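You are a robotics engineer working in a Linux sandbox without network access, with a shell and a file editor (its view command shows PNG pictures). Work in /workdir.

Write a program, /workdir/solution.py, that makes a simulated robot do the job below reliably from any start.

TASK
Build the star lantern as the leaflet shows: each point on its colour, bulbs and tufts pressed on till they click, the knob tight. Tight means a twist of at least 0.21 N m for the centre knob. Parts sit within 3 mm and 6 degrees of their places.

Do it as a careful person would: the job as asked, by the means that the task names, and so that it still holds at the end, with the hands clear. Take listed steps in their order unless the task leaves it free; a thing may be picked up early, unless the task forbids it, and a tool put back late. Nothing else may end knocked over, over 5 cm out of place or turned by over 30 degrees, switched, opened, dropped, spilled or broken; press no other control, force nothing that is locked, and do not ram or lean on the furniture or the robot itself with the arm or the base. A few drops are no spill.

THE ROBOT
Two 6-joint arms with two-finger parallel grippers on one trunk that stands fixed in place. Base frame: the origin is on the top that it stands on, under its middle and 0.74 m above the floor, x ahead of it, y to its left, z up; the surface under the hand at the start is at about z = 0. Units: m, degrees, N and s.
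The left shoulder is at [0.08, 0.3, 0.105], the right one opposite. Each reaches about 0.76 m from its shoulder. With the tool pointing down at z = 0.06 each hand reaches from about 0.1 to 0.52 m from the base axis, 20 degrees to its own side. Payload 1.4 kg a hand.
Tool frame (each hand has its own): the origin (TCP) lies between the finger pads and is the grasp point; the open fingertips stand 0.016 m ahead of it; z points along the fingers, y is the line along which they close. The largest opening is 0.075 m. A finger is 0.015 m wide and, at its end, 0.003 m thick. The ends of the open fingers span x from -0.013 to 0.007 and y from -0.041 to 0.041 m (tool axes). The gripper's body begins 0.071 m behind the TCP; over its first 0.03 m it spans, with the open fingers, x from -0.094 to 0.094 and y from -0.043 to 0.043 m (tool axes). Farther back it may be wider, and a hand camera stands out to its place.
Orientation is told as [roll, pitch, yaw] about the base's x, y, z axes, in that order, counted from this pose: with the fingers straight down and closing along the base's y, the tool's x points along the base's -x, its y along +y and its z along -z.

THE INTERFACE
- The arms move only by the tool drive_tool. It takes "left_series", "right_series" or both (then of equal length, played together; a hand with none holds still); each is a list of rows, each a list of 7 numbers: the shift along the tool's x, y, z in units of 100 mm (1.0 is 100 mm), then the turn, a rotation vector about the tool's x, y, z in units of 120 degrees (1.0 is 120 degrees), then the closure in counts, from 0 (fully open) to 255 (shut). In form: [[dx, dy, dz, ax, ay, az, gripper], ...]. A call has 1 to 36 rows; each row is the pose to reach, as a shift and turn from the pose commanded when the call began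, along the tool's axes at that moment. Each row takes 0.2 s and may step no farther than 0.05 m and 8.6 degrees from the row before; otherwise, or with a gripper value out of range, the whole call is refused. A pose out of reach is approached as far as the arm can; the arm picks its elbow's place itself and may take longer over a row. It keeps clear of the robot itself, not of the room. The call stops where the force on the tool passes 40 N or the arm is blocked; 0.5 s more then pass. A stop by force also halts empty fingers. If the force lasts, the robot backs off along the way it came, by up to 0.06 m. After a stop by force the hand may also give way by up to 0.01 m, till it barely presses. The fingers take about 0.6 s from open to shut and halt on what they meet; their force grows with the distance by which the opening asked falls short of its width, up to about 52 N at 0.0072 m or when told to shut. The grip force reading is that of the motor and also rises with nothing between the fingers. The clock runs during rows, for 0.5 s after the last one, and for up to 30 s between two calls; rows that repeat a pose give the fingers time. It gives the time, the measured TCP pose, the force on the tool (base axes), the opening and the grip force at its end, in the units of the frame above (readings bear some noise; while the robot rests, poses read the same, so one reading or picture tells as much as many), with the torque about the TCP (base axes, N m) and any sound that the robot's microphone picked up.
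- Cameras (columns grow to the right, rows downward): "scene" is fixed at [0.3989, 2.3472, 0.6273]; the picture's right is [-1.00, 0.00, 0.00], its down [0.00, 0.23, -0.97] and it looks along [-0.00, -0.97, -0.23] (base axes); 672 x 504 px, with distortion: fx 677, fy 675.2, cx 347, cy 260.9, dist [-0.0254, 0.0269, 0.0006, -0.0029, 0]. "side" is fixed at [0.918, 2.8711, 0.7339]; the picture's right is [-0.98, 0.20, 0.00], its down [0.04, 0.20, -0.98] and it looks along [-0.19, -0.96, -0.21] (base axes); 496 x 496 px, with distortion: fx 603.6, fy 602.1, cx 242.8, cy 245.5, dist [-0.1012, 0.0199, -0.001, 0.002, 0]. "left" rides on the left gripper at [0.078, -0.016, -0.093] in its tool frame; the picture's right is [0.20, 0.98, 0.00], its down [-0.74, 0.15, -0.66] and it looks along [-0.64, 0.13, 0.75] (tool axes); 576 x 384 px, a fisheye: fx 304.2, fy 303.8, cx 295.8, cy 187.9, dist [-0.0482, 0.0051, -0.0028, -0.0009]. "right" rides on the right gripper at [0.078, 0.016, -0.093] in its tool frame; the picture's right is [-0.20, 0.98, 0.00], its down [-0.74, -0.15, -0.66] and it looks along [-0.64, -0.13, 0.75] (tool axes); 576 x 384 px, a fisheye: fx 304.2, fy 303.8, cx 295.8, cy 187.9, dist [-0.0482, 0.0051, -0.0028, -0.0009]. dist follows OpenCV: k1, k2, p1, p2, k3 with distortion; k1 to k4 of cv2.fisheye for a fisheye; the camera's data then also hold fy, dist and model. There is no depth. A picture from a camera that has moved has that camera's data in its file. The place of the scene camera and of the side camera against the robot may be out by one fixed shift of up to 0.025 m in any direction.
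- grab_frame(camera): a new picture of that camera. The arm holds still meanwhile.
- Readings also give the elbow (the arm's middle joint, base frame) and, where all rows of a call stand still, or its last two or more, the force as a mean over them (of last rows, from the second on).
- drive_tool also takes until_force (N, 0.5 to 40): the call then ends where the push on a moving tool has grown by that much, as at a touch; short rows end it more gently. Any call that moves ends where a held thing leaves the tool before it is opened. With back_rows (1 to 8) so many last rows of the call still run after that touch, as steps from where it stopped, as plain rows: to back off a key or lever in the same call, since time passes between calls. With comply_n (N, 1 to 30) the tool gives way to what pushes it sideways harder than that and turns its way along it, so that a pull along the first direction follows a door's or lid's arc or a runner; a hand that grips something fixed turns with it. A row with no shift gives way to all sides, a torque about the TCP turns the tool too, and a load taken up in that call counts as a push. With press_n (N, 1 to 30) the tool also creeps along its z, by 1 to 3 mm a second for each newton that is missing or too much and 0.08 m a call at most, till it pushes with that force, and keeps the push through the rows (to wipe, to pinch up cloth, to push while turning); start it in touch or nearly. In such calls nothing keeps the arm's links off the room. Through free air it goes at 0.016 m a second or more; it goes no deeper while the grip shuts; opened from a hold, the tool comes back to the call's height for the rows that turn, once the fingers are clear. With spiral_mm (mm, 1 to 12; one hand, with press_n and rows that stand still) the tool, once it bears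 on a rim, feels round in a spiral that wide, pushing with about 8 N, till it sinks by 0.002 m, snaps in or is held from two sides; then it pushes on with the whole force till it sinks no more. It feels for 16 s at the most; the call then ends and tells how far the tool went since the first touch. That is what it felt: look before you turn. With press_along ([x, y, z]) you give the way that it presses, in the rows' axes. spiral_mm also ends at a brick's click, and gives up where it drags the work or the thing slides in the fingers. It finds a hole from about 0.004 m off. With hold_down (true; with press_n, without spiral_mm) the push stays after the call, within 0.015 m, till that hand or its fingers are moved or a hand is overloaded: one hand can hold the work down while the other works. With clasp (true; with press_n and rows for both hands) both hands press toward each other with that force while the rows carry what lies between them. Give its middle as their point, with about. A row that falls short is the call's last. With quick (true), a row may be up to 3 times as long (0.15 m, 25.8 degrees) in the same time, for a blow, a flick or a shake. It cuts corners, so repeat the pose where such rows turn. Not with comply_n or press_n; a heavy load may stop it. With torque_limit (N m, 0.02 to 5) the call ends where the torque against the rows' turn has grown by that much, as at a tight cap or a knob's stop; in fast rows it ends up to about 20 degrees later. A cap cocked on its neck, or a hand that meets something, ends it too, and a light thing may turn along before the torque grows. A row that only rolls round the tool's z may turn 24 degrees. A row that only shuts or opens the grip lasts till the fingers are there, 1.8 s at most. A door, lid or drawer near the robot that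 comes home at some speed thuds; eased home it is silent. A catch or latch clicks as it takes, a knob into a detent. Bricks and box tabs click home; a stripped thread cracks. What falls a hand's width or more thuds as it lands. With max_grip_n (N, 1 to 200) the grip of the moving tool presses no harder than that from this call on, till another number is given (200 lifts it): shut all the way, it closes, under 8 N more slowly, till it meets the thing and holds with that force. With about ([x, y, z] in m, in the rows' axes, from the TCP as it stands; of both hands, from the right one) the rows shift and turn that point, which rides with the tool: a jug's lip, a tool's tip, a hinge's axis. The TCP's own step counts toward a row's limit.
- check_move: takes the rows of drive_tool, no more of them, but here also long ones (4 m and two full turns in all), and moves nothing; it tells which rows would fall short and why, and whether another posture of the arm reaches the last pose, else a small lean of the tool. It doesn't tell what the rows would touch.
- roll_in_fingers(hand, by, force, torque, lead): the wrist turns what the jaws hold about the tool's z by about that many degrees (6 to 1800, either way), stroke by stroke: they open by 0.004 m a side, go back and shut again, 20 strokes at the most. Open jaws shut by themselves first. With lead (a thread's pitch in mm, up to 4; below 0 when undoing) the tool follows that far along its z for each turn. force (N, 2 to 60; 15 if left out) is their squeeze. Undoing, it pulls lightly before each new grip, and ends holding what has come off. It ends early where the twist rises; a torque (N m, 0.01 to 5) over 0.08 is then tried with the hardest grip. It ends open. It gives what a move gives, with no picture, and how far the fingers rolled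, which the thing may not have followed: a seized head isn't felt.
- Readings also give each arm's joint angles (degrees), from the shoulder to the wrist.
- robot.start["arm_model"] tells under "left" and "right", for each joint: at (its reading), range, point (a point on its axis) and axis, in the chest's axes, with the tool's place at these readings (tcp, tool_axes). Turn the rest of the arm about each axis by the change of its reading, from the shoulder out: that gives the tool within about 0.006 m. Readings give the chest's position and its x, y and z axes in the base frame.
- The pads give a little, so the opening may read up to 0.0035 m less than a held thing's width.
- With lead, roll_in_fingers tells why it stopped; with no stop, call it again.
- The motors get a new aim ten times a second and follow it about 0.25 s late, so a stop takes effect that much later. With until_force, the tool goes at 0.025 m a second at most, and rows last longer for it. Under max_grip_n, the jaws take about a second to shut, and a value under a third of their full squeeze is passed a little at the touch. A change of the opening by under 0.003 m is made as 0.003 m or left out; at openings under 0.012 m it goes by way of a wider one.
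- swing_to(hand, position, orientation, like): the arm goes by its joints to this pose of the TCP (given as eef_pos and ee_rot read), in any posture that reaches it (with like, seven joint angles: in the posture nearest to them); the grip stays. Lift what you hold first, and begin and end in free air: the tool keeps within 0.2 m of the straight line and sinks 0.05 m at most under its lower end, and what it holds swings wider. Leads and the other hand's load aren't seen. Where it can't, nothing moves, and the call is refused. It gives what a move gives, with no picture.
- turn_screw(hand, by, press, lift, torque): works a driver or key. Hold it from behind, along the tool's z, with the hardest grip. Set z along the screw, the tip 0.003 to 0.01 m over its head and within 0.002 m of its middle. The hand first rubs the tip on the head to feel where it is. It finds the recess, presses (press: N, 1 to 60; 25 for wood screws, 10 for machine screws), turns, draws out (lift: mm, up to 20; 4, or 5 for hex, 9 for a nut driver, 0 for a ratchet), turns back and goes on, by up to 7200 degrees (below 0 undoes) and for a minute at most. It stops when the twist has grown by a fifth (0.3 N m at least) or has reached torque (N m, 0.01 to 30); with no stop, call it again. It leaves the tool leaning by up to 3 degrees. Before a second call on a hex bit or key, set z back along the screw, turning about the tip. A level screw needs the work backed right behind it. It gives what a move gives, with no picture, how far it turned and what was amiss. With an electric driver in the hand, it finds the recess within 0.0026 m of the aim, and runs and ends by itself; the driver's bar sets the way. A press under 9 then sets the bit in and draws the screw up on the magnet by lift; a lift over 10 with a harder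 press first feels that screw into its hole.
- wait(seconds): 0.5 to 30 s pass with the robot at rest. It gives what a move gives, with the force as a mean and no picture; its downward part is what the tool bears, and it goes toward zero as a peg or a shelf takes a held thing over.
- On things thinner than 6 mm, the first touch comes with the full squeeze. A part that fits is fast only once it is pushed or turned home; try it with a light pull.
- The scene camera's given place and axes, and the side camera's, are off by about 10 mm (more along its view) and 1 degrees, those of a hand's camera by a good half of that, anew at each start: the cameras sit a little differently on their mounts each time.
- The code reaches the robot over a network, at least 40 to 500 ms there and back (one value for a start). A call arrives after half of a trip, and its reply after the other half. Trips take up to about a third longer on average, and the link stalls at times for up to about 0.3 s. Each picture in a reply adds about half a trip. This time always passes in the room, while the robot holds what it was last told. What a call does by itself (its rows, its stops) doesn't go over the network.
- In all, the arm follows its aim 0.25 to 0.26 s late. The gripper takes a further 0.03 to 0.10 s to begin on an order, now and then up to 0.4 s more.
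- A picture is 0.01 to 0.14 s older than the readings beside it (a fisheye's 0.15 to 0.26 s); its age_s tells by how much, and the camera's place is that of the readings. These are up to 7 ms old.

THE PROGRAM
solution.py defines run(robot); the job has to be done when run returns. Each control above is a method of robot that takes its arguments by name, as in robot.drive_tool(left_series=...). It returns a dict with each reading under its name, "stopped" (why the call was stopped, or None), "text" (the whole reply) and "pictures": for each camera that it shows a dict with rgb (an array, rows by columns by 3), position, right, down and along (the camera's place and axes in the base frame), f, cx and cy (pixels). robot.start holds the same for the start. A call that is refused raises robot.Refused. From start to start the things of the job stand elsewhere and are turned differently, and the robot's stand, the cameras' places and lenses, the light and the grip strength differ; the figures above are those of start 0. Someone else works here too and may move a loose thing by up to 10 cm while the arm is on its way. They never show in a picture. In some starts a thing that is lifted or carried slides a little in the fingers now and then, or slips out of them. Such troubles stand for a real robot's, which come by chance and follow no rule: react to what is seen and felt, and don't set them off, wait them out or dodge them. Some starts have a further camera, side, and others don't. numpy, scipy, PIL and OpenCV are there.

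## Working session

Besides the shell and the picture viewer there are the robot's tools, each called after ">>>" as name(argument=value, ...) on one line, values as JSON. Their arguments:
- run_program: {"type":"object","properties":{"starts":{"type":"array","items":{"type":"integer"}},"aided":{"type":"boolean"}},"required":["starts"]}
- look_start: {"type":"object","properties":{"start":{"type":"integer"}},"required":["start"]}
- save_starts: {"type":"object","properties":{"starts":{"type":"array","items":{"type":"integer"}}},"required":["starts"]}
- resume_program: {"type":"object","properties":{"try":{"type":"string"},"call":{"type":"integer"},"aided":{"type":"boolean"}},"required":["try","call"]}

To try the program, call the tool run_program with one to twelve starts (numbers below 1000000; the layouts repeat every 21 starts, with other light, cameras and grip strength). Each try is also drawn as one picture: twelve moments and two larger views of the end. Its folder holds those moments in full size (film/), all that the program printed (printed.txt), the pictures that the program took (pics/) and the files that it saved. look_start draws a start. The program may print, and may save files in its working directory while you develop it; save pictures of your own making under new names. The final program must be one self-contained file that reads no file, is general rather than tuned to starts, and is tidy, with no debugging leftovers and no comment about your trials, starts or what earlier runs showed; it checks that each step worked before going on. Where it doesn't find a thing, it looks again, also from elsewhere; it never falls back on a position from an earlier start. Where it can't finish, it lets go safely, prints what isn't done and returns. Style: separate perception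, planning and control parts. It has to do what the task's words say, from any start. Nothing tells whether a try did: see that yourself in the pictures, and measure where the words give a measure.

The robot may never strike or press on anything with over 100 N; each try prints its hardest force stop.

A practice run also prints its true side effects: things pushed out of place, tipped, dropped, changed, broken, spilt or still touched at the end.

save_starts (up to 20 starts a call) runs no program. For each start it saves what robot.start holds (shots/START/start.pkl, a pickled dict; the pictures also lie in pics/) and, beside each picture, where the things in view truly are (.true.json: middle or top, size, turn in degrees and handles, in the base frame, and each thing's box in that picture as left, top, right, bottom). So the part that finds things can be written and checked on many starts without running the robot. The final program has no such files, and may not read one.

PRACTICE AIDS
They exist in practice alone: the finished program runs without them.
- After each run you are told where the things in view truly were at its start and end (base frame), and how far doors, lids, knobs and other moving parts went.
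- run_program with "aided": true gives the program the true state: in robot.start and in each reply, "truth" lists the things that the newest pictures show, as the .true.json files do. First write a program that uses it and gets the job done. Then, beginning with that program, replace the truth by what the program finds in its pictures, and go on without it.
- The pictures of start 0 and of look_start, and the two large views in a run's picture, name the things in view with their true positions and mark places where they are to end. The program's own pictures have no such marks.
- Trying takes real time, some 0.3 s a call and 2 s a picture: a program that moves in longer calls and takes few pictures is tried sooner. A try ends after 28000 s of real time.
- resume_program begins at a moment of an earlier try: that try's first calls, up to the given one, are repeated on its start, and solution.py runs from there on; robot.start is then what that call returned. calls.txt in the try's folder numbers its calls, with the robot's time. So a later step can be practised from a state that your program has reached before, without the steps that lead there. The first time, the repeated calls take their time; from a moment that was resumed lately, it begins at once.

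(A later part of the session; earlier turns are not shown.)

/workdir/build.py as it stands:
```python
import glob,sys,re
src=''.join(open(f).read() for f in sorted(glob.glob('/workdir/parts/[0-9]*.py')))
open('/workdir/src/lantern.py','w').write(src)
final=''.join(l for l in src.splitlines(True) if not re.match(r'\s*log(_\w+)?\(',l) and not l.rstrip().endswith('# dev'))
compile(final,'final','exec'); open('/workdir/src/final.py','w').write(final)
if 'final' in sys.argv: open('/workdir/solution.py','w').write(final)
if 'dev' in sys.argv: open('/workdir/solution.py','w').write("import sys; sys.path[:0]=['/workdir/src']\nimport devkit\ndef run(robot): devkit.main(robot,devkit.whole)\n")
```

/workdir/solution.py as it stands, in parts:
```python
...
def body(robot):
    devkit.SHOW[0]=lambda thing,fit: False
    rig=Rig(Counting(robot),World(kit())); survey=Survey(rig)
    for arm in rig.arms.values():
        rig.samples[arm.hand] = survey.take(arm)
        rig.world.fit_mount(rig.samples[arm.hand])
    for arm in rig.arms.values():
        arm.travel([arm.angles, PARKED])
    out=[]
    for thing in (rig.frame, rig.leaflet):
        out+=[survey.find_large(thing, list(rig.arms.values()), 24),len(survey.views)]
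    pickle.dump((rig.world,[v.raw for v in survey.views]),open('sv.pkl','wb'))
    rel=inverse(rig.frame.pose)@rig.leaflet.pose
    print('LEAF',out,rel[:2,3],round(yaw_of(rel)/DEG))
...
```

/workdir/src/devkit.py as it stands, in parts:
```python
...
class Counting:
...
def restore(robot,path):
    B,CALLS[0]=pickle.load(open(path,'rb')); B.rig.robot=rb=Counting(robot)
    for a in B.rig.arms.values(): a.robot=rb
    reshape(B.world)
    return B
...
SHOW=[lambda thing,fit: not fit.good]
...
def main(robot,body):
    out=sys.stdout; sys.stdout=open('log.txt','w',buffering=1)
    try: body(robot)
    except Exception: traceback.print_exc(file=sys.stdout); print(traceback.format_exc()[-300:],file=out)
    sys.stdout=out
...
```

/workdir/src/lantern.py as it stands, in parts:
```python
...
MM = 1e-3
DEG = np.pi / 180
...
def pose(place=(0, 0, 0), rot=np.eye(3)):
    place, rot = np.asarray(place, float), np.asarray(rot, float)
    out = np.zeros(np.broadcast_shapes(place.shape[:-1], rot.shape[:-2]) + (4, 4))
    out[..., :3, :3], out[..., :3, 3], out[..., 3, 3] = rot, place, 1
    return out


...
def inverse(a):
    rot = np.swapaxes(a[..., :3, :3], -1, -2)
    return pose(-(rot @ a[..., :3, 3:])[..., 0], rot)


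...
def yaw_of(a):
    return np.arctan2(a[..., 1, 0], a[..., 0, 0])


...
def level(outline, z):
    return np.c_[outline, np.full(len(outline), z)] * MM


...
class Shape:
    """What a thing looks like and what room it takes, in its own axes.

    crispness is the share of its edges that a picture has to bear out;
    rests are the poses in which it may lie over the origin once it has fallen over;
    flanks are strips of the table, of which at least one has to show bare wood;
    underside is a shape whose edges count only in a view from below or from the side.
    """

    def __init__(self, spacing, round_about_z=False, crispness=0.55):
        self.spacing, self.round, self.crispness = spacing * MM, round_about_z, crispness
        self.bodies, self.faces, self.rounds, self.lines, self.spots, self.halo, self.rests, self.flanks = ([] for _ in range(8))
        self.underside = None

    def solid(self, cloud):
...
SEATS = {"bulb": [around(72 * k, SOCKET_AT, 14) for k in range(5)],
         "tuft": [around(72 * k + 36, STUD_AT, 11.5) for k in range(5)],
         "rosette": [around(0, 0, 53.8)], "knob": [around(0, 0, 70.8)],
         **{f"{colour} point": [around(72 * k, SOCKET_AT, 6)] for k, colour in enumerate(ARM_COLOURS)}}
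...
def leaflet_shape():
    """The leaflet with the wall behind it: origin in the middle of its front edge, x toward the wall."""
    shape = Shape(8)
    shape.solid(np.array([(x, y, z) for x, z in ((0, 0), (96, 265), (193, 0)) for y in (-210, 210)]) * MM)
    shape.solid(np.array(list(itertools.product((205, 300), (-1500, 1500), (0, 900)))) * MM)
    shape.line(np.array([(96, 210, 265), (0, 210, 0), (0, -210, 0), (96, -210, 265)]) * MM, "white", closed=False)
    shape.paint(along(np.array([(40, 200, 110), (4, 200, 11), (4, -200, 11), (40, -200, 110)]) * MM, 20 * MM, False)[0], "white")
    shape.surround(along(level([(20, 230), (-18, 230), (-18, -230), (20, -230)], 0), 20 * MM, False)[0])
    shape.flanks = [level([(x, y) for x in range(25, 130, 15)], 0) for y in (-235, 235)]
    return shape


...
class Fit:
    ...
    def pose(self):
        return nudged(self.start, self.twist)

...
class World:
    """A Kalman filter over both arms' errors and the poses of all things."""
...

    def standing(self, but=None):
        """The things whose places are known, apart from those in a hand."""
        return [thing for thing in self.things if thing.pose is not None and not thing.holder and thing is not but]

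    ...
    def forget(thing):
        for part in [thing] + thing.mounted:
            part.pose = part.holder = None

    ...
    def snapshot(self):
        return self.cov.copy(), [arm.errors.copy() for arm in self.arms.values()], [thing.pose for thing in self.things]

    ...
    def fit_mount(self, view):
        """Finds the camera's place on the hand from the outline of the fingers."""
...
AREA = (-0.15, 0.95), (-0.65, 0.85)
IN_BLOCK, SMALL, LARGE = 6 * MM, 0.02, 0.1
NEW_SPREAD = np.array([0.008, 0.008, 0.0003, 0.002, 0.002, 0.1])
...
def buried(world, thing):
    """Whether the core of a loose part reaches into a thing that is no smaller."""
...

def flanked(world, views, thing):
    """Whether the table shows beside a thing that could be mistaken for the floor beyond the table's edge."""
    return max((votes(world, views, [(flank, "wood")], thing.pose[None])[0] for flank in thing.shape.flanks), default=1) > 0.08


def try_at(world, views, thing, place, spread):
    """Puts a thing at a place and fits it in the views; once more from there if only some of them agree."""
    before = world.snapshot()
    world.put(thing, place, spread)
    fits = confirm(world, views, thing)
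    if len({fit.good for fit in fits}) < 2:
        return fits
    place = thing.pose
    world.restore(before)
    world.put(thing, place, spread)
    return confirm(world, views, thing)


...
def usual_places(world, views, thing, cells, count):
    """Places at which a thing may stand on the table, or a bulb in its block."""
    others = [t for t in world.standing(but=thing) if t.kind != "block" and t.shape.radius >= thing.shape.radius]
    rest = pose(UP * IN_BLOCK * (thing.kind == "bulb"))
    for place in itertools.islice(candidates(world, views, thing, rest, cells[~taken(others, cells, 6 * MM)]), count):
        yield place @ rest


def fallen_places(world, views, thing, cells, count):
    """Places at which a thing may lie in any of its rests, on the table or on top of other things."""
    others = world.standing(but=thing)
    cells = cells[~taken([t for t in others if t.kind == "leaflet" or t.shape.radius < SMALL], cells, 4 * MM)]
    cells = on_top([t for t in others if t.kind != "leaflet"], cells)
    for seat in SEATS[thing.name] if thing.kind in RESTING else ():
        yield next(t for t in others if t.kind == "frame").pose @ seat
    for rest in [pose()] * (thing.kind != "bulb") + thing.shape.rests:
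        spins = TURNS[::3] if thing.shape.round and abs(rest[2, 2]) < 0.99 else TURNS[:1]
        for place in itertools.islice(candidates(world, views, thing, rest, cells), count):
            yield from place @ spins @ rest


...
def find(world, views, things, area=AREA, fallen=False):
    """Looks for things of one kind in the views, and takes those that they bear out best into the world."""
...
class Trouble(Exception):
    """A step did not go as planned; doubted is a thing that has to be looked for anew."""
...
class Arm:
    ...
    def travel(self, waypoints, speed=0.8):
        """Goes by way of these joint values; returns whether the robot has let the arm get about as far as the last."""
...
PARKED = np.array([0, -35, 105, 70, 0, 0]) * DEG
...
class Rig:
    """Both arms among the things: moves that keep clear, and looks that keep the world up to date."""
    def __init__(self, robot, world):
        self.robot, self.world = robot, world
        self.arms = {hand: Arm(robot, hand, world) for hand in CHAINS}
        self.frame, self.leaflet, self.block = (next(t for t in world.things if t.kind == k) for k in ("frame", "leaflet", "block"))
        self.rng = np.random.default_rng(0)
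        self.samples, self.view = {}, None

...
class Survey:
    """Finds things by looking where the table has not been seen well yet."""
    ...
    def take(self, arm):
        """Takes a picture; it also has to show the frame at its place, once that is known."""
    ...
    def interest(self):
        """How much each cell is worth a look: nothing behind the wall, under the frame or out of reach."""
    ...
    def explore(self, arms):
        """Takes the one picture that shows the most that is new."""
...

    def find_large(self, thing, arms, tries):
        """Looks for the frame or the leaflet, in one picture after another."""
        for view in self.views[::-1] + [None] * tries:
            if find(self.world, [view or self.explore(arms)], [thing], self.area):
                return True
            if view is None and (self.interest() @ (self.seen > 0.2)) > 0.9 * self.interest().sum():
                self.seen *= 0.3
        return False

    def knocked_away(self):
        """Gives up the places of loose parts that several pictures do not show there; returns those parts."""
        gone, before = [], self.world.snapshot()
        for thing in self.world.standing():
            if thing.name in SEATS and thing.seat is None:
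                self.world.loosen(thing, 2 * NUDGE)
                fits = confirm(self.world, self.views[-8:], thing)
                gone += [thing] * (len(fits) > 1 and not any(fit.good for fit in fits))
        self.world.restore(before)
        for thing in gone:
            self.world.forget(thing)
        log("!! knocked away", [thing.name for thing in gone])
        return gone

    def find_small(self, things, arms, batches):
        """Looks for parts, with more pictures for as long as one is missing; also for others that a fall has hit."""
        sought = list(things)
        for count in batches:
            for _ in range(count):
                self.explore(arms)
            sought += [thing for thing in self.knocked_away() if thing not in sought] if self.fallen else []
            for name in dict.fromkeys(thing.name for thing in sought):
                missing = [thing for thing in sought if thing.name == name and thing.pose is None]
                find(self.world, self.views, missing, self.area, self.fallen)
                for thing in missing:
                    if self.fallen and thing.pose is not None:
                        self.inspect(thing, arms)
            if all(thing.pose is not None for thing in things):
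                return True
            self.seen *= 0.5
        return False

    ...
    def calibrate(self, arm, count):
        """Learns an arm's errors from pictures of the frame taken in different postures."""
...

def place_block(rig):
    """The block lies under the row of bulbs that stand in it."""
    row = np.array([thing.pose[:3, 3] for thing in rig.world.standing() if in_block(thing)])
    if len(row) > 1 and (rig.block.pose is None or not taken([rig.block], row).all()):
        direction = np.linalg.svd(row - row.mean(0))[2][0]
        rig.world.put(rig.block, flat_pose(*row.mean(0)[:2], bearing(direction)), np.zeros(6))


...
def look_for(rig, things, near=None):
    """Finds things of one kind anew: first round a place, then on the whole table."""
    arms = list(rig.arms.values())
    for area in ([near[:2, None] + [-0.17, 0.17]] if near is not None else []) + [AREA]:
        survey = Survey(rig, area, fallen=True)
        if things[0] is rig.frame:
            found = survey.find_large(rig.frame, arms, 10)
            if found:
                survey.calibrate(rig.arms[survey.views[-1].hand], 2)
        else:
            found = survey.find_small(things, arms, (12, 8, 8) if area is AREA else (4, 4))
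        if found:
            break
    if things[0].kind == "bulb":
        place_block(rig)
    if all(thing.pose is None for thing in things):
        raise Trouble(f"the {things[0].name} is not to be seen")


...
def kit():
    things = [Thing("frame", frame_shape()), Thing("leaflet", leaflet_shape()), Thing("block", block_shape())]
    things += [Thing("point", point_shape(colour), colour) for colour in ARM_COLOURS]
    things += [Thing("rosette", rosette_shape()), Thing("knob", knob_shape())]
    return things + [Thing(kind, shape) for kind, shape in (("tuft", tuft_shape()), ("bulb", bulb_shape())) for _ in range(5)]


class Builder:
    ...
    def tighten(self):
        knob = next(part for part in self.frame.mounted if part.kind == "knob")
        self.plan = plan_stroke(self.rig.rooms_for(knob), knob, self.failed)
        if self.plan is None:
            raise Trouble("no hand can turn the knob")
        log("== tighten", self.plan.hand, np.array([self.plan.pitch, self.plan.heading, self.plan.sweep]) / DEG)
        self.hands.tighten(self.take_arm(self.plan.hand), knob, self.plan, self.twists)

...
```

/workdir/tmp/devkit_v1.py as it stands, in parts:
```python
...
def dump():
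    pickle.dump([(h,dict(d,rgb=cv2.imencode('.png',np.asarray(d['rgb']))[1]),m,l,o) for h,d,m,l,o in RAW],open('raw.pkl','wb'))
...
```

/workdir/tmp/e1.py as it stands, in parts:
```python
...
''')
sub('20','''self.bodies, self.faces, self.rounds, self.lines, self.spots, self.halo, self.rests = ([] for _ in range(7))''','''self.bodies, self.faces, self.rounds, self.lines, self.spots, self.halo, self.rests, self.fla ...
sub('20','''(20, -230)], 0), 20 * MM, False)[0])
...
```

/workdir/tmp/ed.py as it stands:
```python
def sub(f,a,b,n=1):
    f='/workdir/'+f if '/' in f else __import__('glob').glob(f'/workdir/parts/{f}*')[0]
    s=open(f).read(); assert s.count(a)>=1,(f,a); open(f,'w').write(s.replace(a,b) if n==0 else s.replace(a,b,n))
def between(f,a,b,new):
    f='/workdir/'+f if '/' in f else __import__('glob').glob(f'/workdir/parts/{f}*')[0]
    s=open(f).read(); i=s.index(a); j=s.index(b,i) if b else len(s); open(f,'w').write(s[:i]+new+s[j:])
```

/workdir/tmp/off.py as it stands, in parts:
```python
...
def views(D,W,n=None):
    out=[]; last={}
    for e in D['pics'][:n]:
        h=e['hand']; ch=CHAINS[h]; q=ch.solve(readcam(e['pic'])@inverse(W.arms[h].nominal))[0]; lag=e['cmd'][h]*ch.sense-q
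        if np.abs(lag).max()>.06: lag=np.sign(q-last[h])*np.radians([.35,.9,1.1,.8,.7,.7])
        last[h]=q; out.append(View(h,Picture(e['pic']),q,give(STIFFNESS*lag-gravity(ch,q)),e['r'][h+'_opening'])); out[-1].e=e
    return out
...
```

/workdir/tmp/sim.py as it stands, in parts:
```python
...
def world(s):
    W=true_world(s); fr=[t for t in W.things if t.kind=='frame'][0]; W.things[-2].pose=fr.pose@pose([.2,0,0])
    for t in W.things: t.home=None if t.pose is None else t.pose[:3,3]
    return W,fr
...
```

```bash
cd /workdir/tmp; cat ed.py; cp -r ../parts parts_v8; python - <<'E'
from ed import *
sub('20','''    flanks are strips of the table, of which at least one has to show bare wood;
''','')
sub('20','self.bodies, self.faces, self.rounds, self.lines, self.spots, self.halo, self.rests, self.flanks = ([] for _ in range(8))','self.bodies, self.faces, self.rounds, self.lines, self.spots, self.halo, self.rests = ([] for _ in range(7))')
sub('20','''    shape.flanks = [level([(x, y) for x in range(25, 130, 15)], 0) for y in (-235, 235)]
''','')
between('45','def flanked(','def try_at(','')
E
grep -n "flank\|def try_at" ../parts/*
```

```text
def sub(f,a,b,n=1):
    f='/workdir/'+f if '/' in f else __import__('glob').glob(f'/workdir/parts/{f}*')[0]
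    s=open(f).read(); assert s.count(a)>=1,(f,a); open(f,'w').write(s.replace(a,b) if n==0 else s.replace(a,b,n))
def between(f,a,b,new):
    f='/workdir/'+f if '/' in f else __import__('glob').glob(f'/workdir/parts/{f}*')[0]
    s=open(f).read(); i=s.index(a); j=s.index(b,i) if b else len(s); open(f,'w').write(s[:i]+new+s[j:])
../parts/45_search.py:171:def try_at(world, views, thing, place, spread):
../parts/45_search.py:188:    agreed, impossible, place = sum(fit.good for fit in fits), buried(world, thing) or not flanked(world, views, thing), thing.pose
```

```bash
cd /workdir/tmp; python - <<'E'
from ed import *
sub('45','buried(world, thing) or not flanked(world, views, thing), thing.pose','buried(world, thing), thing.pose')
sub('45','''    """Places at which a thing may stand on the table, or a bulb in its block."""
    others = [t for t in world.standing(but=thing) if t.kind != "block" and t.shape.radius >= thing.shape.radius]
''','''    """Places at which a thing may stand on the table, a bulb in its block, or the leaflet beside the work."""
    others = [t for t in world.standing(but=thing) if t.kind != "block" and t.shape.radius >= thing.shape.radius]
    if thing.kind == "leaflet":
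        cells = cells[np.linalg.norm(cells - world.one("frame").pose[:3, 3], axis=1) < LEAFLET_RANGE]
''')
sub('45','IN_BLOCK, SMALL, LARGE = 6 * MM, 0.02, 0.1','IN_BLOCK, SMALL, LARGE, LEAFLET_RANGE = 6 * MM, 0.02, 0.1, 0.33')
sub('45','''next(t for t in others if t.kind == "frame").pose @ seat''','''world.one("frame").pose @ seat''')
sub('40','''    def standing(self, but=None):''','''    def one(self, kind):
        return next(thing for thing in self.things if thing.kind == kind)

    def standing(self, but=None):''')
sub('65','''(next(t for t in world.things if t.kind == k) for k in ("frame", "leaflet", "block"))''','''map(world.one, ("frame", "leaflet", "block"))''')
sub('70','''knob = next(part for part in self.frame.mounted if part.kind == "knob")''','''knob = self.world.one("knob")''')
between('67','    def find_large(','    def knocked_away(','''    def find_frame(self, arms, tries):
        """Looks for the frame in one picture after another."""
        for view in self.views[::-1] + [None] * tries:
            if find(self.world, [view or self.explore(arms)], [self.rig.frame], self.area):
                return True
            if view is None and (self.interest() @ (self.seen > 0.2)) > 0.9 * self.interest().sum():
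                self.seen *= 0.3
        return False

    def find_again(self, thing):
        """Finds a thing anew in all the pictures together; it keeps its place if they do not bear out another."""
        before = self.world.snapshot()
        self.world.forget(thing)
        if not find(self.world, self.views, [thing], self.area):
            self.world.restore(before)

''')
sub('67','def find_small(','def find_things(')
sub('67','"""Looks for parts, with more','"""Looks for things, with more')
between('67','    for thing in (rig.frame, rig.leaflet):','    place_block(rig)\n    for thing in world','''    if not survey.find_frame(arms, 24):
        raise Trouble("the frame is not to be seen")
    if not survey.find_things([rig.leaflet], arms, (0, 1, 2, 3, 6, 12)):
        raise Trouble("the leaflet is not to be seen")
    for arm in arms:
        survey.calibrate(arm, 5)
        survey.find_again(rig.leaflet)
    survey.find_things([thing for thing in world.things if thing.name in SEATS], arms, (9, 5, 5, 5, 5))
''')
sub('67','survey.find_large(rig.frame, arms, 10)','survey.find_frame(arms, 10)')
sub('67','survey.find_small(things','survey.find_things(things')
E
cat > stub_leaf.py <<'E'
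import sys; sys.path[:0]=['/workdir/src']
import devkit
from devkit import *
def body(robot):
    devkit.SHOW[0]=lambda thing,fit: False
    rig=Rig(Counting(robot),World(kit())); survey=Survey(rig); arms=list(rig.arms.values())
    def rep(tag):
        rel=inverse(rig.frame.pose)@rig.leaflet.pose
        print('LEAF',tag,len(survey.views),rel[:2,3],round(yaw_of(rel)/DEG))
        pickle.dump((rig.world,[v.raw for v in survey.views]),open(f'sv{tag}.pkl','wb'))
    for arm in rig.arms.values():
        rig.samples[arm.hand] = survey.take(arm)
        rig.world.fit_mount(rig.samples[arm.hand])
    for arm in rig.arms.values():
        arm.travel([arm.angles, PARKED])
    survey.find_frame(arms,24); survey.find_things([rig.leaflet], arms, (0, 1, 2, 3, 6, 12)); rep(0)
    for i,arm in enumerate(arms):
        survey.calibrate(arm, 5); survey.find_again(rig.leaflet); rep(i+1)
def run(robot): devkit.main(robot,body)
E
cd ..; python build.py dev; cp tmp/stub_leaf.py solution.py; grep -n "find_small\|find_large" src/devkit.py parts/*
```

```text
(no output)
```

>>> run_program(starts=[145,211,212,215,219,220,224,226,229,234,237,244])

```text
start 145: the program ran to its end; ended at 89 s after 31 calls; force stops 0; side effects: none; picture: runs/051_start145/film.png
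truly, at the start (base frame, m): star frame middle [0.501, -0.072, 0.039], turned -178.0 degrees; red star point middle [0.8, -0.033, 0.032], turned 5.0 degrees; yellow star point middle [0.273, -0.143, 0.032], turned -101.0 degrees; green star point middle [0.752, -0.177, 0.032], turned 12.0 degrees; blue star point middle [0.729, 0.172, 0.032], turned 2.0 degrees; white star point middle [0.153, -0.136, 0.032], turned -98.0 degrees; centre rosette middle [-0.001, -0.12, 0.009], turned -160.0 degrees; lantern bulb middle [0.252, 0.166, 0.022], turned -158.0 degrees; lantern bulb middle [0.213, 0.15, 0.022], turned -158.0 degrees; lantern bulb middle [0.175, 0.134, 0.022], turned -158.0 degrees; lantern bulb middle [0.136, 0.118, 0.022], turned -158.0 degrees; lantern bulb middle [0.097, 0.102, 0.022], turned -158.0 degrees; tinsel tuft middle [0.422, 0.123, 0.014], turned -155.0 degrees; tinsel tuft middle [0.312, -0.017, 0.014], turned 154.0 degrees; tinsel tuft middle [0.197, 0.045, 0.014], turned 163.0 degrees; tinsel tuft middle [0.125, 0.047, 0.014], turned -167.0 degrees
truly, at the end (base frame, m): star frame middle [0.501, -0.072, 0.039], turned -178.0 degrees; red star point middle [0.8, -0.033, 0.032], turned 5.0 degrees; yellow star point middle [0.273, -0.143, 0.032], turned -101.0 degrees; green star point middle [0.752, -0.177, 0.032], turned 12.0 degrees; blue star point middle [0.729, 0.172, 0.032], turned 2.0 degrees; white star point middle [0.153, -0.136, 0.032], turned -98.0 degrees; centre rosette middle [-0.001, -0.12, 0.009], turned -160.0 degrees; lantern bulb middle [0.252, 0.166, 0.022], turned -158.0 degrees; lantern bulb middle [0.213, 0.15, 0.022], turned -158.0 degrees; lantern bulb middle [0.175, 0.134, 0.022], turned -158.0 degrees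; lantern bulb middle [0.136, 0.118, 0.022], turned -158.0 degrees; lantern bulb middle [0.097, 0.102, 0.022], turned -158.0 degrees; tinsel tuft middle [0.422, 0.123, 0.014], turned -155.0 degrees; tinsel tuft middle [0.312, -0.017, 0.014], turned 154.0 degrees; tinsel tuft middle [0.197, 0.045, 0.014], turned 163.0 degrees; tinsel tuft middle [0.125, 0.047, 0.014], turned -167.0 degrees

start 211: the program ran to its end; ended at 64 s after 27 calls; force stops 0; side effects: none; picture: runs/051_start211/film.png
truly, at the start (base frame, m): star frame middle [0.51, -0.065, 0.039], turned -179.0 degrees; red star point middle [0.786, -0.045, 0.032], turned 0.0 degrees; yellow star point middle [0.284, -0.149, 0.032], turned -86.0 degrees; green star point middle [0.765, -0.179, 0.032], turned 1.0 degrees; blue star point middle [0.741, 0.077, 0.032], turned 0.0 degrees; white star point middle [0.179, -0.225, 0.032], turned -96.0 degrees; centre rosette middle [0.066, -0.129, 0.009], turned 170.0 degrees; lantern bulb middle [0.313, 0.097, 0.022], turned 158.0 degrees; lantern bulb middle [0.274, 0.113, 0.022], turned 158.0 degrees; lantern bulb middle [0.236, 0.129, 0.022], turned 158.0 degrees; lantern bulb middle [0.197, 0.145, 0.022], turned 158.0 degrees; lantern bulb middle [0.158, 0.161, 0.022], turned 158.0 degrees; tinsel tuft middle [0.298, 0.024, 0.014], turned -151.0 degrees; tinsel tuft middle [0.234, 0.016, 0.014], turned -176.0 degrees; tinsel tuft middle [0.153, 0.041, 0.014], turned 168.0 degrees; tinsel tuft middle [0.154, -0.052, 0.014], turned 166.0 degrees
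truly, at the end (base frame, m): star frame middle [0.51, -0.065, 0.039], turned -179.0 degrees; red star point middle [0.786, -0.045, 0.032], turned 0.0 degrees; yellow star point middle [0.284, -0.149, 0.032], turned -86.0 degrees; green star point middle [0.765, -0.179, 0.032], turned 1.0 degrees; blue star point middle [0.741, 0.077, 0.032], turned 0.0 degrees; white star point middle [0.179, -0.225, 0.032], turned -96.0 degrees; centre rosette middle [0.066, -0.129, 0.009], turned 170.0 degrees; lantern bulb middle [0.313, 0.097, 0.022], turned 158.0 degrees; lantern bulb middle [0.274, 0.113, 0.022], turned 158.0 degrees; lantern bulb middle [0.236, 0.129, 0.022], turned 158.0 degrees; lantern bulb middle [0.197, 0.145, 0.022], turned 158.0 degrees; lantern bulb middle [0.158, 0.161, 0.022], turned 158.0 degrees; tinsel tuft middle [0.298, 0.024, 0.014], turned -151.0 degrees; tinsel tuft middle [0.234, 0.016, 0.014], turned -176.0 degrees; tinsel tuft middle [0.153, 0.041, 0.014], turned 168.0 degrees; tinsel tuft middle [0.154, -0.052, 0.014], turned 166.0 degrees

start 212: the program ran to its end; ended at 85 s after 28 calls; force stops 0; side effects: none; picture: runs/051_start212/film.png
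truly, at the start (base frame, m): star frame middle [0.475, 0.17, 0.039], turned -130.0 degrees; red star point middle [0.644, 0.362, 0.032], turned 40.0 degrees; yellow star point middle [0.36, -0.051, 0.032], turned -39.0 degrees; green star point middle [0.744, 0.295, 0.032], turned 54.0 degrees; blue star point middle [0.546, 0.474, 0.032], turned 44.0 degrees; white star point middle [0.299, -0.149, 0.032], turned -41.0 degrees; centre rosette middle [0.217, -0.249, 0.009], turned -120.0 degrees; lantern bulb middle [0.133, 0.103, 0.022], turned -159.0 degrees; tinsel tuft middle [0.272, 0.061, 0.014], turned -153.0 degrees; tinsel tuft middle [0.245, 0.004, 0.014], turned -136.0 degrees; tinsel tuft middle [0.193, -0.019, 0.014], turned -122.0 degrees; tinsel tuft middle [0.233, -0.064, 0.014], turned -99.0 degrees; tinsel tuft middle [0.186, -0.11, 0.014], turned -96.0 degrees; bulb block middle [0.133, 0.103, 0.008], turned -159.0 degrees; lantern leaflet middle [0.698, -0.027, 0.133], turned -135.0 degrees
truly, at the end (base frame, m): star frame middle [0.475, 0.17, 0.039], turned -130.0 degrees; red star point middle [0.644, 0.362, 0.032], turned 40.0 degrees; yellow star point middle [0.36, -0.051, 0.032], turned -39.0 degrees; green star point middle [0.744, 0.295, 0.032], turned 54.0 degrees; blue star point middle [0.546, 0.474, 0.032], turned 44.0 degrees; white star point middle [0.299, -0.149, 0.032], turned -41.0 degrees; centre rosette middle [0.217, -0.249, 0.009], turned -120.0 degrees; lantern bulb middle [0.211, 0.133, 0.022], turned -159.0 degrees; lantern bulb middle [0.133, 0.103, 0.022], turned -159.0 degrees; tinsel tuft middle [0.272, 0.061, 0.014], turned -153.0 degrees; tinsel tuft middle [0.245, 0.004, 0.014], turned -136.0 degrees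; tinsel tuft middle [0.193, -0.019, 0.014], turned -122.0 degrees; tinsel tuft middle [0.233, -0.064, 0.014], turned -99.0 degrees; tinsel tuft middle [0.186, -0.11, 0.014], turned -96.0 degrees; bulb block middle [0.133, 0.103, 0.008], turned -159.0 degrees

start 215: the program ran to its end; ended at 77 s after 27 calls; force stops 0; side effects: none; picture: runs/051_start215/film.png
truly, at the start (base frame, m): star frame middle [0.36, 0.282, 0.039], turned -91.0 degrees; red star point middle [0.341, 0.603, 0.032], turned 78.0 degrees; yellow star point middle [0.466, 0.063, 0.032], turned -3.0 degrees; green star point middle [0.456, 0.603, 0.032], turned 98.0 degrees; blue star point middle [0.195, 0.527, 0.032], turned 103.0 degrees; white star point middle [0.518, -0.057, 0.032], turned 2.0 degrees; centre rosette middle [0.397, -0.169, 0.009], turned -98.0 degrees; tinsel tuft middle [0.264, 0.081, 0.014], turned -95.0 degrees; tinsel tuft middle [0.358, 0.092, 0.014], turned -112.0 degrees; tinsel tuft middle [0.387, -0.046, 0.014], turned -99.0 degrees; tinsel tuft middle [0.269, 0.033, 0.014], turned -87.0 degrees; tinsel tuft middle [0.216, -0.012, 0.014], turned -124.0 degrees; centre knob middle [0.247, -0.073, 0.011], turned -76.0 degrees; lantern leaflet middle [0.645, 0.369, 0.133], turned -86.0 degrees; bulb block middle [0.129, 0.0, 0.008], turned -109.0 degrees
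truly, at the end (base frame, m): star frame middle [0.36, 0.282, 0.039], turned -91.0 degrees; red star point middle [0.341, 0.603, 0.032], turned 78.0 degrees; yellow star point middle [0.466, 0.063, 0.032], turned -3.0 degrees; green star point middle [0.456, 0.603, 0.032], turned 98.0 degrees; blue star point middle [0.195, 0.527, 0.032], turned 103.0 degrees; white star point middle [0.518, -0.057, 0.032], turned 2.0 degrees; centre rosette middle [0.397, -0.169, 0.009], turned -98.0 degrees; tinsel tuft middle [0.264, 0.081, 0.014], turned -95.0 degrees; tinsel tuft middle [0.358, 0.092, 0.014], turned -112.0 degrees; tinsel tuft middle [0.387, -0.046, 0.014], turned -99.0 degrees; tinsel tuft middle [0.269, 0.033, 0.014], turned -87.0 degrees; tinsel tuft middle [0.216, -0.012, 0.014], turned -124.0 degrees; centre knob middle [0.247, -0.073, 0.011], turned -76.0 degrees; bulb block middle [0.129, 0.0, 0.008], turned -109.0 degrees; lantern leaflet middle [0.645, 0.369, 0.133], turned -86.0 degrees

start 219: the program ran to its end; ended at 74 s after 28 calls; force stops 0; side effects: none; picture: runs/051_start219/film.png
truly, at the start (base frame, m): star frame middle [0.536, -0.028, 0.039], turned 177.0 degrees; red star point middle [0.791, 0.003, 0.032], turned 4.0 degrees; yellow star point middle [0.321, -0.068, 0.032], turned -93.0 degrees; green star point middle [0.789, -0.109, 0.032], turned 4.0 degrees; blue star point middle [0.781, 0.17, 0.032], turned -15.0 degrees; white star point middle [0.203, -0.065, 0.032], turned -81.0 degrees; lantern bulb middle [0.328, 0.162, 0.022], turned 166.0 degrees; lantern bulb middle [0.287, 0.173, 0.022], turned 166.0 degrees; lantern bulb middle [0.246, 0.183, 0.022], turned 166.0 degrees; lantern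 bulb middle [0.206, 0.194, 0.022], turned 166.0 degrees; lantern bulb middle [0.165, 0.204, 0.022], turned 166.0 degrees; tinsel tuft middle [0.336, 0.053, 0.014], turned 164.0 degrees; tinsel tuft middle [0.285, 0.086, 0.014], turned 161.0 degrees; tinsel tuft middle [0.233, 0.048, 0.014], turned -172.0 degrees; tinsel tuft middle [0.121, -0.022, 0.014], turned -179.0 degrees; tinsel tuft middle [0.153, 0.059, 0.014], turned -156.0 degrees
truly, at the end (base frame, m): star frame middle [0.536, -0.028, 0.039], turned 177.0 degrees; red star point middle [0.791, 0.003, 0.032], turned 4.0 degrees; yellow star point middle [0.321, -0.068, 0.032], turned -93.0 degrees; green star point middle [0.789, -0.109, 0.032], turned 4.0 degrees; blue star point middle [0.781, 0.17, 0.032], turned -15.0 degrees; white star point middle [0.203, -0.065, 0.032], turned -81.0 degrees; lantern bulb middle [0.328, 0.162, 0.022], turned 166.0 degrees; lantern bulb middle [0.287, 0.173, 0.022], turned 166.0 degrees; lantern bulb middle [0.246, 0.183, 0.022], turned 166.0 degrees; lantern bulb middle [0.206, 0.194, 0.022], turned 166.0 degrees; lantern bulb middle [0.165, 0.204, 0.022], turned 166.0 degrees; tinsel tuft middle [0.336, 0.053, 0.014], turned 164.0 degrees; tinsel tuft middle [0.285, 0.086, 0.014], turned 161.0 degrees; tinsel tuft middle [0.233, 0.048, 0.014], turned -172.0 degrees; tinsel tuft middle [0.121, -0.022, 0.014], turned -179.0 degrees; tinsel tuft middle [0.153, 0.059, 0.014], turned -156.0 degrees

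start 220: the program ran to its end; ended at 79 s after 27 calls; force stops 0; side effects: none; picture: runs/051_start220/film.png
truly, at the start (base frame, m): star frame middle [0.292, 0.361, 0.039], turned -85.0 degrees; red star point middle [0.295, 0.608, 0.032], turned 95.0 degrees; yellow star point middle [0.389, 0.116, 0.032], turned -10.0 degrees; green star point middle [0.436, 0.617, 0.032], turned 87.0 degrees; blue star point middle [0.188, 0.663, 0.032], turned 97.0 degrees; white star point middle [0.424, -0.004, 0.032], turned -3.0 degrees; centre rosette middle [0.404, -0.122, 0.009], turned -119.0 degrees; tinsel tuft middle [0.23, 0.142, 0.014], turned -64.0 degrees; tinsel tuft middle [0.289, 0.152, 0.014], turned -87.0 degrees; tinsel tuft middle [0.221, 0.083, 0.014], turned -97.0 degrees; tinsel tuft middle [0.238, 0.013, 0.014], turned -100.0 degrees; tinsel tuft middle [0.254, -0.089, 0.014], turned -63.0 degrees; lantern leaflet middle [0.603, 0.411, 0.133], turned -92.0 degrees; bulb block middle [0.104, 0.053, 0.008], turned -75.0 degrees
truly, at the end (base frame, m): star frame middle [0.292, 0.361, 0.039], turned -85.0 degrees; red star point middle [0.295, 0.608, 0.032], turned 95.0 degrees; yellow star point middle [0.389, 0.116, 0.032], turned -10.0 degrees; green star point middle [0.436, 0.617, 0.032], turned 87.0 degrees; blue star point middle [0.188, 0.663, 0.032], turned 97.0 degrees; white star point middle [0.424, -0.004, 0.032], turned -3.0 degrees; centre rosette middle [0.404, -0.122, 0.009], turned -119.0 degrees; lantern bulb middle [0.093, 0.094, 0.022], turned -75.0 degrees; lantern bulb middle [0.104, 0.053, 0.022], turned -75.0 degrees; lantern bulb middle [0.114, 0.013, 0.022], turned -75.0 degrees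; lantern bulb middle [0.125, -0.028, 0.022], turned -75.0 degrees; tinsel tuft middle [0.23, 0.142, 0.014], turned -64.0 degrees; tinsel tuft middle [0.289, 0.152, 0.014], turned -87.0 degrees; tinsel tuft middle [0.221, 0.083, 0.014], turned -97.0 degrees; tinsel tuft middle [0.238, 0.013, 0.014], turned -100.0 degrees; tinsel tuft middle [0.254, -0.089, 0.014], turned -63.0 degrees

start 224: the program ran to its end; ended at 82 s after 27 calls; force stops 0; side effects: none; picture: runs/051_start224/film.png
truly, at the start (base frame, m): star frame middle [0.298, 0.363, 0.039], turned -91.0 degrees; red star point middle [0.29, 0.613, 0.032], turned 96.0 degrees; yellow star point middle [0.389, 0.147, 0.032], turned -1.0 degrees; green star point middle [0.458, 0.635, 0.032], turned 69.0 degrees; blue star point middle [0.171, 0.614, 0.032], turned 103.0 degrees; white star point middle [0.356, 0.019, 0.032], turned 0.0 degrees; centre rosette middle [0.406, -0.125, 0.009], turned -73.0 degrees; lantern bulb middle [0.114, 0.145, 0.022], turned -83.0 degrees; lantern bulb middle [0.119, 0.103, 0.022], turned -83.0 degrees; lantern bulb middle [0.124, 0.061, 0.022], turned -83.0 degrees; lantern bulb middle [0.129, 0.019, 0.022], turned -83.0 degrees; lantern bulb middle [0.133, -0.022, 0.022], turned -83.0 degrees; tinsel tuft middle [0.265, 0.181, 0.014], turned -91.0 degrees; tinsel tuft middle [0.248, 0.113, 0.014], turned -111.0 degrees; tinsel tuft middle [0.245, 0.023, 0.014], turned -78.0 degrees; tinsel tuft middle [0.215, -0.029, 0.014], turned -107.0 degrees
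truly, at the end (base frame, m): star frame middle [0.298, 0.363, 0.039], turned -91.0 degrees; red star point middle [0.29, 0.613, 0.032], turned 96.0 degrees; yellow star point middle [0.389, 0.147, 0.032], turned -1.0 degrees; green star point middle [0.458, 0.635, 0.032], turned 69.0 degrees; blue star point middle [0.171, 0.614, 0.032], turned 103.0 degrees; white star point middle [0.356, 0.019, 0.032], turned 0.0 degrees; centre rosette middle [0.406, -0.125, 0.009], turned -73.0 degrees; lantern bulb middle [0.114, 0.145, 0.022], turned -83.0 degrees; lantern bulb middle [0.119, 0.103, 0.022], turned -83.0 degrees; lantern bulb middle [0.124, 0.061, 0.022], turned -83.0 degrees; lantern bulb middle [0.129, 0.019, 0.022], turned -83.0 degrees; lantern bulb middle [0.133, -0.022, 0.022], turned -83.0 degrees; tinsel tuft middle [0.265, 0.181, 0.014], turned -91.0 degrees; tinsel tuft middle [0.248, 0.113, 0.014], turned -111.0 degrees; tinsel tuft middle [0.245, 0.023, 0.014], turned -78.0 degrees; tinsel tuft middle [0.215, -0.029, 0.014], turned -107.0 degrees

start 226: the program ran to its end; ended at 70 s after 27 calls; force stops 0; side effects: none; picture: runs/051_start226/film.png
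truly, at the start (base frame, m): star frame middle [0.482, -0.041, 0.039], turned 179.0 degrees; red star point middle [0.789, -0.043, 0.032], turned 5.0 degrees; yellow star point middle [0.265, -0.116, 0.032], turned -98.0 degrees; green star point middle [0.761, -0.168, 0.032], turned -3.0 degrees; blue star point middle [0.757, 0.083, 0.032], turned -2.0 degrees; white star point middle [0.146, -0.122, 0.032], turned -91.0 degrees; centre rosette middle [0.038, -0.117, 0.009], turned 169.0 degrees; lantern bulb middle [0.357, 0.162, 0.022], turned 163.0 degrees; lantern bulb middle [0.317, 0.175, 0.022], turned 163.0 degrees; lantern bulb middle [0.277, 0.187, 0.022], turned 163.0 degrees; tinsel tuft middle [0.286, 0.031, 0.014], turned 165.0 degrees; tinsel tuft middle [0.23, 0.052, 0.014], turned -167.0 degrees; tinsel tuft middle [0.222, 0.005, 0.014], turned 171.0 degrees; tinsel tuft middle [0.172, 0.094, 0.014], turned -155.0 degrees; tinsel tuft middle [0.103, 0.09, 0.014], turned 144.0 degrees; centre knob middle [0.042, 0.12, 0.011], turned -146.0 degrees
truly, at the end (base frame, m): star frame middle [0.482, -0.041, 0.039], turned 179.0 degrees; red star point middle [0.789, -0.043, 0.032], turned 5.0 degrees; yellow star point middle [0.265, -0.116, 0.032], turned -98.0 degrees; green star point middle [0.761, -0.168, 0.032], turned -3.0 degrees; blue star point middle [0.757, 0.083, 0.032], turned -2.0 degrees; white star point middle [0.146, -0.122, 0.032], turned -91.0 degrees; centre rosette middle [0.038, -0.117, 0.009], turned 169.0 degrees; lantern bulb middle [0.357, 0.162, 0.022], turned 163.0 degrees; lantern bulb middle [0.317, 0.175, 0.022], turned 163.0 degrees; lantern bulb middle [0.277, 0.187, 0.022], turned 163.0 degrees; lantern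 bulb middle [0.236, 0.2, 0.022], turned 163.0 degrees; lantern bulb middle [0.196, 0.212, 0.022], turned 163.0 degrees; tinsel tuft middle [0.286, 0.031, 0.014], turned 165.0 degrees; tinsel tuft middle [0.23, 0.052, 0.014], turned -167.0 degrees; tinsel tuft middle [0.222, 0.005, 0.014], turned 171.0 degrees; tinsel tuft middle [0.172, 0.094, 0.014], turned -155.0 degrees

start 229: the program ran to its end; ended at 84 s after 26 calls; force stops 0; side effects: none; picture: runs/051_start229/film.png
truly, at the start (base frame, m): star frame middle [0.501, -0.072, 0.039], turned -178.0 degrees; red star point middle [0.8, -0.033, 0.032], turned 5.0 degrees; yellow star point middle [0.273, -0.143, 0.032], turned -101.0 degrees; green star point middle [0.752, -0.177, 0.032], turned 12.0 degrees; blue star point middle [0.729, 0.172, 0.032], turned 2.0 degrees; white star point middle [0.153, -0.136, 0.032], turned -98.0 degrees; centre rosette middle [-0.001, -0.12, 0.009], turned -160.0 degrees; lantern bulb middle [0.252, 0.166, 0.022], turned -158.0 degrees; lantern bulb middle [0.213, 0.15, 0.022], turned -158.0 degrees; lantern bulb middle [0.175, 0.134, 0.022], turned -158.0 degrees; lantern bulb middle [0.136, 0.118, 0.022], turned -158.0 degrees; lantern bulb middle [0.097, 0.102, 0.022], turned -158.0 degrees; tinsel tuft middle [0.422, 0.123, 0.014], turned -155.0 degrees; tinsel tuft middle [0.312, -0.017, 0.014], turned 154.0 degrees; tinsel tuft middle [0.197, 0.045, 0.014], turned 163.0 degrees; tinsel tuft middle [0.125, 0.047, 0.014], turned -167.0 degrees
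truly, at the end (base frame, m): star frame middle [0.501, -0.072, 0.039], turned -178.0 degrees; red star point middle [0.8, -0.033, 0.032], turned 5.0 degrees; yellow star point middle [0.273, -0.143, 0.032], turned -101.0 degrees; green star point middle [0.752, -0.177, 0.032], turned 12.0 degrees; blue star point middle [0.729, 0.172, 0.032], turned 2.0 degrees; white star point middle [0.153, -0.136, 0.032], turned -98.0 degrees; centre rosette middle [-0.001, -0.12, 0.009], turned -160.0 degrees; lantern bulb middle [0.252, 0.166, 0.022], turned -158.0 degrees; lantern bulb middle [0.213, 0.15, 0.022], turned -158.0 degrees; lantern bulb middle [0.175, 0.134, 0.022], turned -158.0 degrees; lantern bulb middle [0.136, 0.118, 0.022], turned -158.0 degrees; lantern bulb middle [0.097, 0.102, 0.022], turned -158.0 degrees; tinsel tuft middle [0.422, 0.123, 0.014], turned -155.0 degrees; tinsel tuft middle [0.312, -0.017, 0.014], turned 154.0 degrees; tinsel tuft middle [0.197, 0.045, 0.014], turned 163.0 degrees; tinsel tuft middle [0.125, 0.047, 0.014], turned -167.0 degrees

start 234: the program ran to its end; ended at 74 s after 27 calls; force stops 0; side effects: none; picture: runs/051_start234/film.png
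truly, at the start (base frame, m): star frame middle [0.477, 0.171, 0.039], turned -131.0 degrees; red star point middle [0.636, 0.372, 0.032], turned 54.0 degrees; yellow star point middle [0.356, -0.035, 0.032], turned -34.0 degrees; green star point middle [0.773, 0.258, 0.032], turned 47.0 degrees; blue star point middle [0.562, 0.464, 0.032], turned 54.0 degrees; white star point middle [0.279, -0.119, 0.032], turned -42.0 degrees; centre rosette middle [0.2, -0.263, 0.009], turned -104.0 degrees; lantern bulb middle [0.225, 0.082, 0.022], turned -143.0 degrees; lantern bulb middle [0.192, 0.057, 0.022], turned -143.0 degrees; lantern bulb middle [0.158, 0.032, 0.022], turned -143.0 degrees; lantern bulb middle [0.124, 0.007, 0.022], turned -143.0 degrees; lantern bulb middle [0.091, -0.018, 0.022], turned -143.0 degrees; tinsel tuft middle [0.27, 0.244, 0.014], turned -122.0 degrees; tinsel tuft middle [0.265, 0.052, 0.014], turned -143.0 degrees; tinsel tuft middle [0.146, 0.112, 0.014], turned -120.0 degrees; tinsel tuft middle [0.184, -0.035, 0.014], turned -122.0 degrees
truly, at the end (base frame, m): star frame middle [0.477, 0.171, 0.039], turned -131.0 degrees; red star point middle [0.636, 0.372, 0.032], turned 54.0 degrees; yellow star point middle [0.356, -0.035, 0.032], turned -34.0 degrees; green star point middle [0.773, 0.258, 0.032], turned 47.0 degrees; blue star point middle [0.562, 0.464, 0.032], turned 54.0 degrees; white star point middle [0.279, -0.119, 0.032], turned -42.0 degrees; centre rosette middle [0.2, -0.263, 0.009], turned -104.0 degrees; lantern bulb middle [0.225, 0.082, 0.022], turned -143.0 degrees; lantern bulb middle [0.192, 0.057, 0.022], turned -143.0 degrees; lantern bulb middle [0.158, 0.032, 0.022], turned -143.0 degrees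; lantern bulb middle [0.124, 0.007, 0.022], turned -143.0 degrees; lantern bulb middle [0.091, -0.018, 0.022], turned -143.0 degrees; tinsel tuft middle [0.27, 0.244, 0.014], turned -122.0 degrees; tinsel tuft middle [0.265, 0.052, 0.014], turned -143.0 degrees; tinsel tuft middle [0.146, 0.112, 0.014], turned -120.0 degrees; tinsel tuft middle [0.184, -0.035, 0.014], turned -122.0 degrees

start 237: the program ran to its end; ended at 77 s after 28 calls; force stops 0; side effects: none; picture: runs/051_start237/film.png
truly, at the start (base frame, m): star frame middle [0.472, 0.172, 0.039], turned -131.0 degrees; red star point middle [0.666, 0.378, 0.032], turned 45.0 degrees; yellow star point middle [0.417, -0.093, 0.032], turned -50.0 degrees; green star point middle [0.75, 0.296, 0.032], turned 25.0 degrees; blue star point middle [0.43, 0.474, 0.032], turned 20.0 degrees; white star point middle [0.247, -0.11, 0.032], turned -45.0 degrees; centre rosette middle [0.194, -0.224, 0.009], turned -128.0 degrees; lantern bulb middle [0.232, 0.107, 0.022], turned -159.0 degrees; lantern bulb middle [0.193, 0.092, 0.022], turned -159.0 degrees; lantern bulb middle [0.153, 0.077, 0.022], turned -159.0 degrees; lantern bulb middle [0.114, 0.062, 0.022], turned -159.0 degrees; lantern bulb middle [0.075, 0.048, 0.022], turned -159.0 degrees; tinsel tuft middle [0.328, 0.013, 0.014], turned -121.0 degrees; tinsel tuft middle [0.302, -0.044, 0.014], turned -124.0 degrees; tinsel tuft middle [0.257, 0.019, 0.014], turned -120.0 degrees; tinsel tuft middle [0.197, -0.012, 0.014], turned -139.0 degrees
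truly, at the end (base frame, m): star frame middle [0.472, 0.172, 0.039], turned -131.0 degrees; red star point middle [0.666, 0.378, 0.032], turned 45.0 degrees; yellow star point middle [0.417, -0.093, 0.032], turned -50.0 degrees; green star point middle [0.75, 0.296, 0.032], turned 25.0 degrees; blue star point middle [0.43, 0.474, 0.032], turned 20.0 degrees; white star point middle [0.247, -0.11, 0.032], turned -45.0 degrees; centre rosette middle [0.194, -0.224, 0.009], turned -128.0 degrees; lantern bulb middle [0.232, 0.107, 0.022], turned -159.0 degrees; lantern bulb middle [0.193, 0.092, 0.022], turned -159.0 degrees; lantern bulb middle [0.153, 0.077, 0.022], turned -159.0 degrees; lantern bulb middle [0.114, 0.062, 0.022], turned -159.0 degrees; lantern bulb middle [0.075, 0.048, 0.022], turned -159.0 degrees; tinsel tuft middle [0.328, 0.013, 0.014], turned -121.0 degrees; tinsel tuft middle [0.302, -0.044, 0.014], turned -124.0 degrees; tinsel tuft middle [0.257, 0.019, 0.014], turned -120.0 degrees; tinsel tuft middle [0.197, -0.012, 0.014], turned -139.0 degrees

start 244: the program ran to its end; ended at 72 s after 26 calls; force stops 0; side effects: none; picture: runs/051_start244/film.png
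truly, at the start (base frame, m): star frame middle [0.43, 0.185, 0.039], turned -135.0 degrees; red star point middle [0.627, 0.355, 0.032], turned 50.0 degrees; yellow star point middle [0.41, -0.091, 0.032], turned -48.0 degrees; green star point middle [0.728, 0.297, 0.032], turned 50.0 degrees; blue star point middle [0.525, 0.491, 0.032], turned 31.0 degrees; white star point middle [0.275, -0.119, 0.032], turned -53.0 degrees; centre rosette middle [0.169, -0.229, 0.009], turned -138.0 degrees; lantern bulb middle [0.241, 0.099, 0.022], turned -152.0 degrees; lantern bulb middle [0.204, 0.079, 0.022], turned -152.0 degrees; lantern bulb middle [0.167, 0.059, 0.022], turned -152.0 degrees; lantern bulb middle [0.13, 0.039, 0.022], turned -152.0 degrees; lantern bulb middle [0.093, 0.019, 0.022], turned -152.0 degrees; tinsel tuft middle [0.285, 0.066, 0.014], turned -123.0 degrees; tinsel tuft middle [0.279, -0.009, 0.014], turned -136.0 degrees; tinsel tuft middle [0.218, -0.031, 0.014], turned -140.0 degrees; tinsel tuft middle [0.185, -0.065, 0.014], turned -136.0 degrees
truly, at the end (base frame, m): star frame middle [0.43, 0.185, 0.039], turned -135.0 degrees; red star point middle [0.627, 0.355, 0.032], turned 50.0 degrees; yellow star point middle [0.41, -0.091, 0.032], turned -48.0 degrees; green star point middle [0.728, 0.297, 0.032], turned 50.0 degrees; blue star point middle [0.525, 0.491, 0.032], turned 31.0 degrees; white star point middle [0.275, -0.119, 0.032], turned -53.0 degrees; centre rosette middle [0.169, -0.229, 0.009], turned -138.0 degrees; lantern bulb middle [0.241, 0.099, 0.022], turned -152.0 degrees; lantern bulb middle [0.204, 0.079, 0.022], turned -152.0 degrees; lantern bulb middle [0.167, 0.059, 0.022], turned -152.0 degrees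; lantern bulb middle [0.13, 0.039, 0.022], turned -152.0 degrees; lantern bulb middle [0.093, 0.019, 0.022], turned -152.0 degrees; tinsel tuft middle [0.285, 0.066, 0.014], turned -123.0 degrees; tinsel tuft middle [0.279, -0.009, 0.014], turned -136.0 degrees; tinsel tuft middle [0.218, -0.031, 0.014], turned -140.0 degrees; tinsel tuft middle [0.185, -0.065, 0.014], turned -136.0 degrees
```

```bash
cd /workdir; for d in runs/051*; do echo $d $(grep LEAF $d/log.txt | cut -c6- | tr '\n' '|'); done
```

```text
runs/051_start145 0 4 [0.21 0.05] -3|1 9 [0.2 0. ] -3|2 14 [0.2 0. ] -3|
runs/051_start211 0 2 [ 0.2 -0.06] 0|1 7 [ 0.2 -0.02] 3|2 12 [0.2 0.01] 0|
runs/051_start212 0 2 [0.24 0.02] -6|1 7 [ 0.21 -0. ] -4|2 12 [0.21 0.01] -4|
runs/051_start215 0 2 [0.2 0.06] 10|1 7 [0.2 0.09] 5|2 12 [0.2 0.09] 7|
runs/051_start219 0 2 [0.2 0.03] 3|1 7 [ 0.2 -0.01] 7|2 12 [0.2 0.02] 4|
runs/051_start220 0 2 [ 0.22 -0. ] -3|1 7 [0.23 0.03] -7|2 12 [0.23 0.02] -5|
runs/051_start224 0 2 [ 0.21 -0.13] 10|1 7 [ 0.2 -0.07] 4|2 12 [ 0.2 -0.08] 5|
runs/051_start226 0 2 [0.21 0. ] -1|1 7 [0.21 0.06] 0|2 12 [0.21 0.05] 1|
runs/051_start229 0 2 [0.2 0.01] -4|1 7 [ 0.2 -0.02] -1|2 12 [0.2 0. ] -2|
runs/051_start234 0 2 [0.21 0.04] -2|1 7 [ 0.2 -0.03] -7|2 12 [ 0.2 -0.04] -7|
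runs/051_start237 0 2 [0.22 0.15] -2|1 7 [0.21 0.04] -2|2 12 [0.2 0.03] -2|
runs/051_start244 0 2 [ 0.24 -0.03] -5|1 7 [0.24 0.1 ] -5|2 12 [0.24 0.11] -5|
```

```bash
cd /workdir; python build.py dev; cat tmp/sum.py
```

```text
import sys,glob,re,os
for pat in sys.argv[1:]:
  for d in sorted(glob.glob(f'/workdir/runs/{pat}*')):
    if not os.path.exists(d+'/log.txt'): continue
    L=open(d+'/log.txt').read().splitlines(); print('#####',os.path.basename(d)); cur=''; out=[]
    bad={}
    for l in L:
        s=l.strip()
        if s.startswith('=='): cur=s
        elif s.startswith('dipped'): bad[cur]=bad.get(cur,0)+1
        if re.match(r'!!|TRUTH|SHORT|GIVE|DONE|SURVEY|Traceback|\w*Error|slide\? True|heard: (?!snap)|risen',s) or (s.startswith('STOP') and 'blocked' not in s): print('  ',s[:210], ('<'+cur[3:16]+'>') if s[:2] in('!!','sl','ST','he') else '')
    print('   retries:',[(k[3:14],k.split('@')[-1],v) for k,v in bad.items() if v>1],'bad fits',sum('good0' in l for l in L),'/',sum('fit #' in l for l in L),'forces',[int(L[i].split()[1]) for i in range(len(L)) if re.match(r'\s*pressed \d+ 1',L[i])],[l for l in L if l.startswith('checkpoint')][-1:])
```

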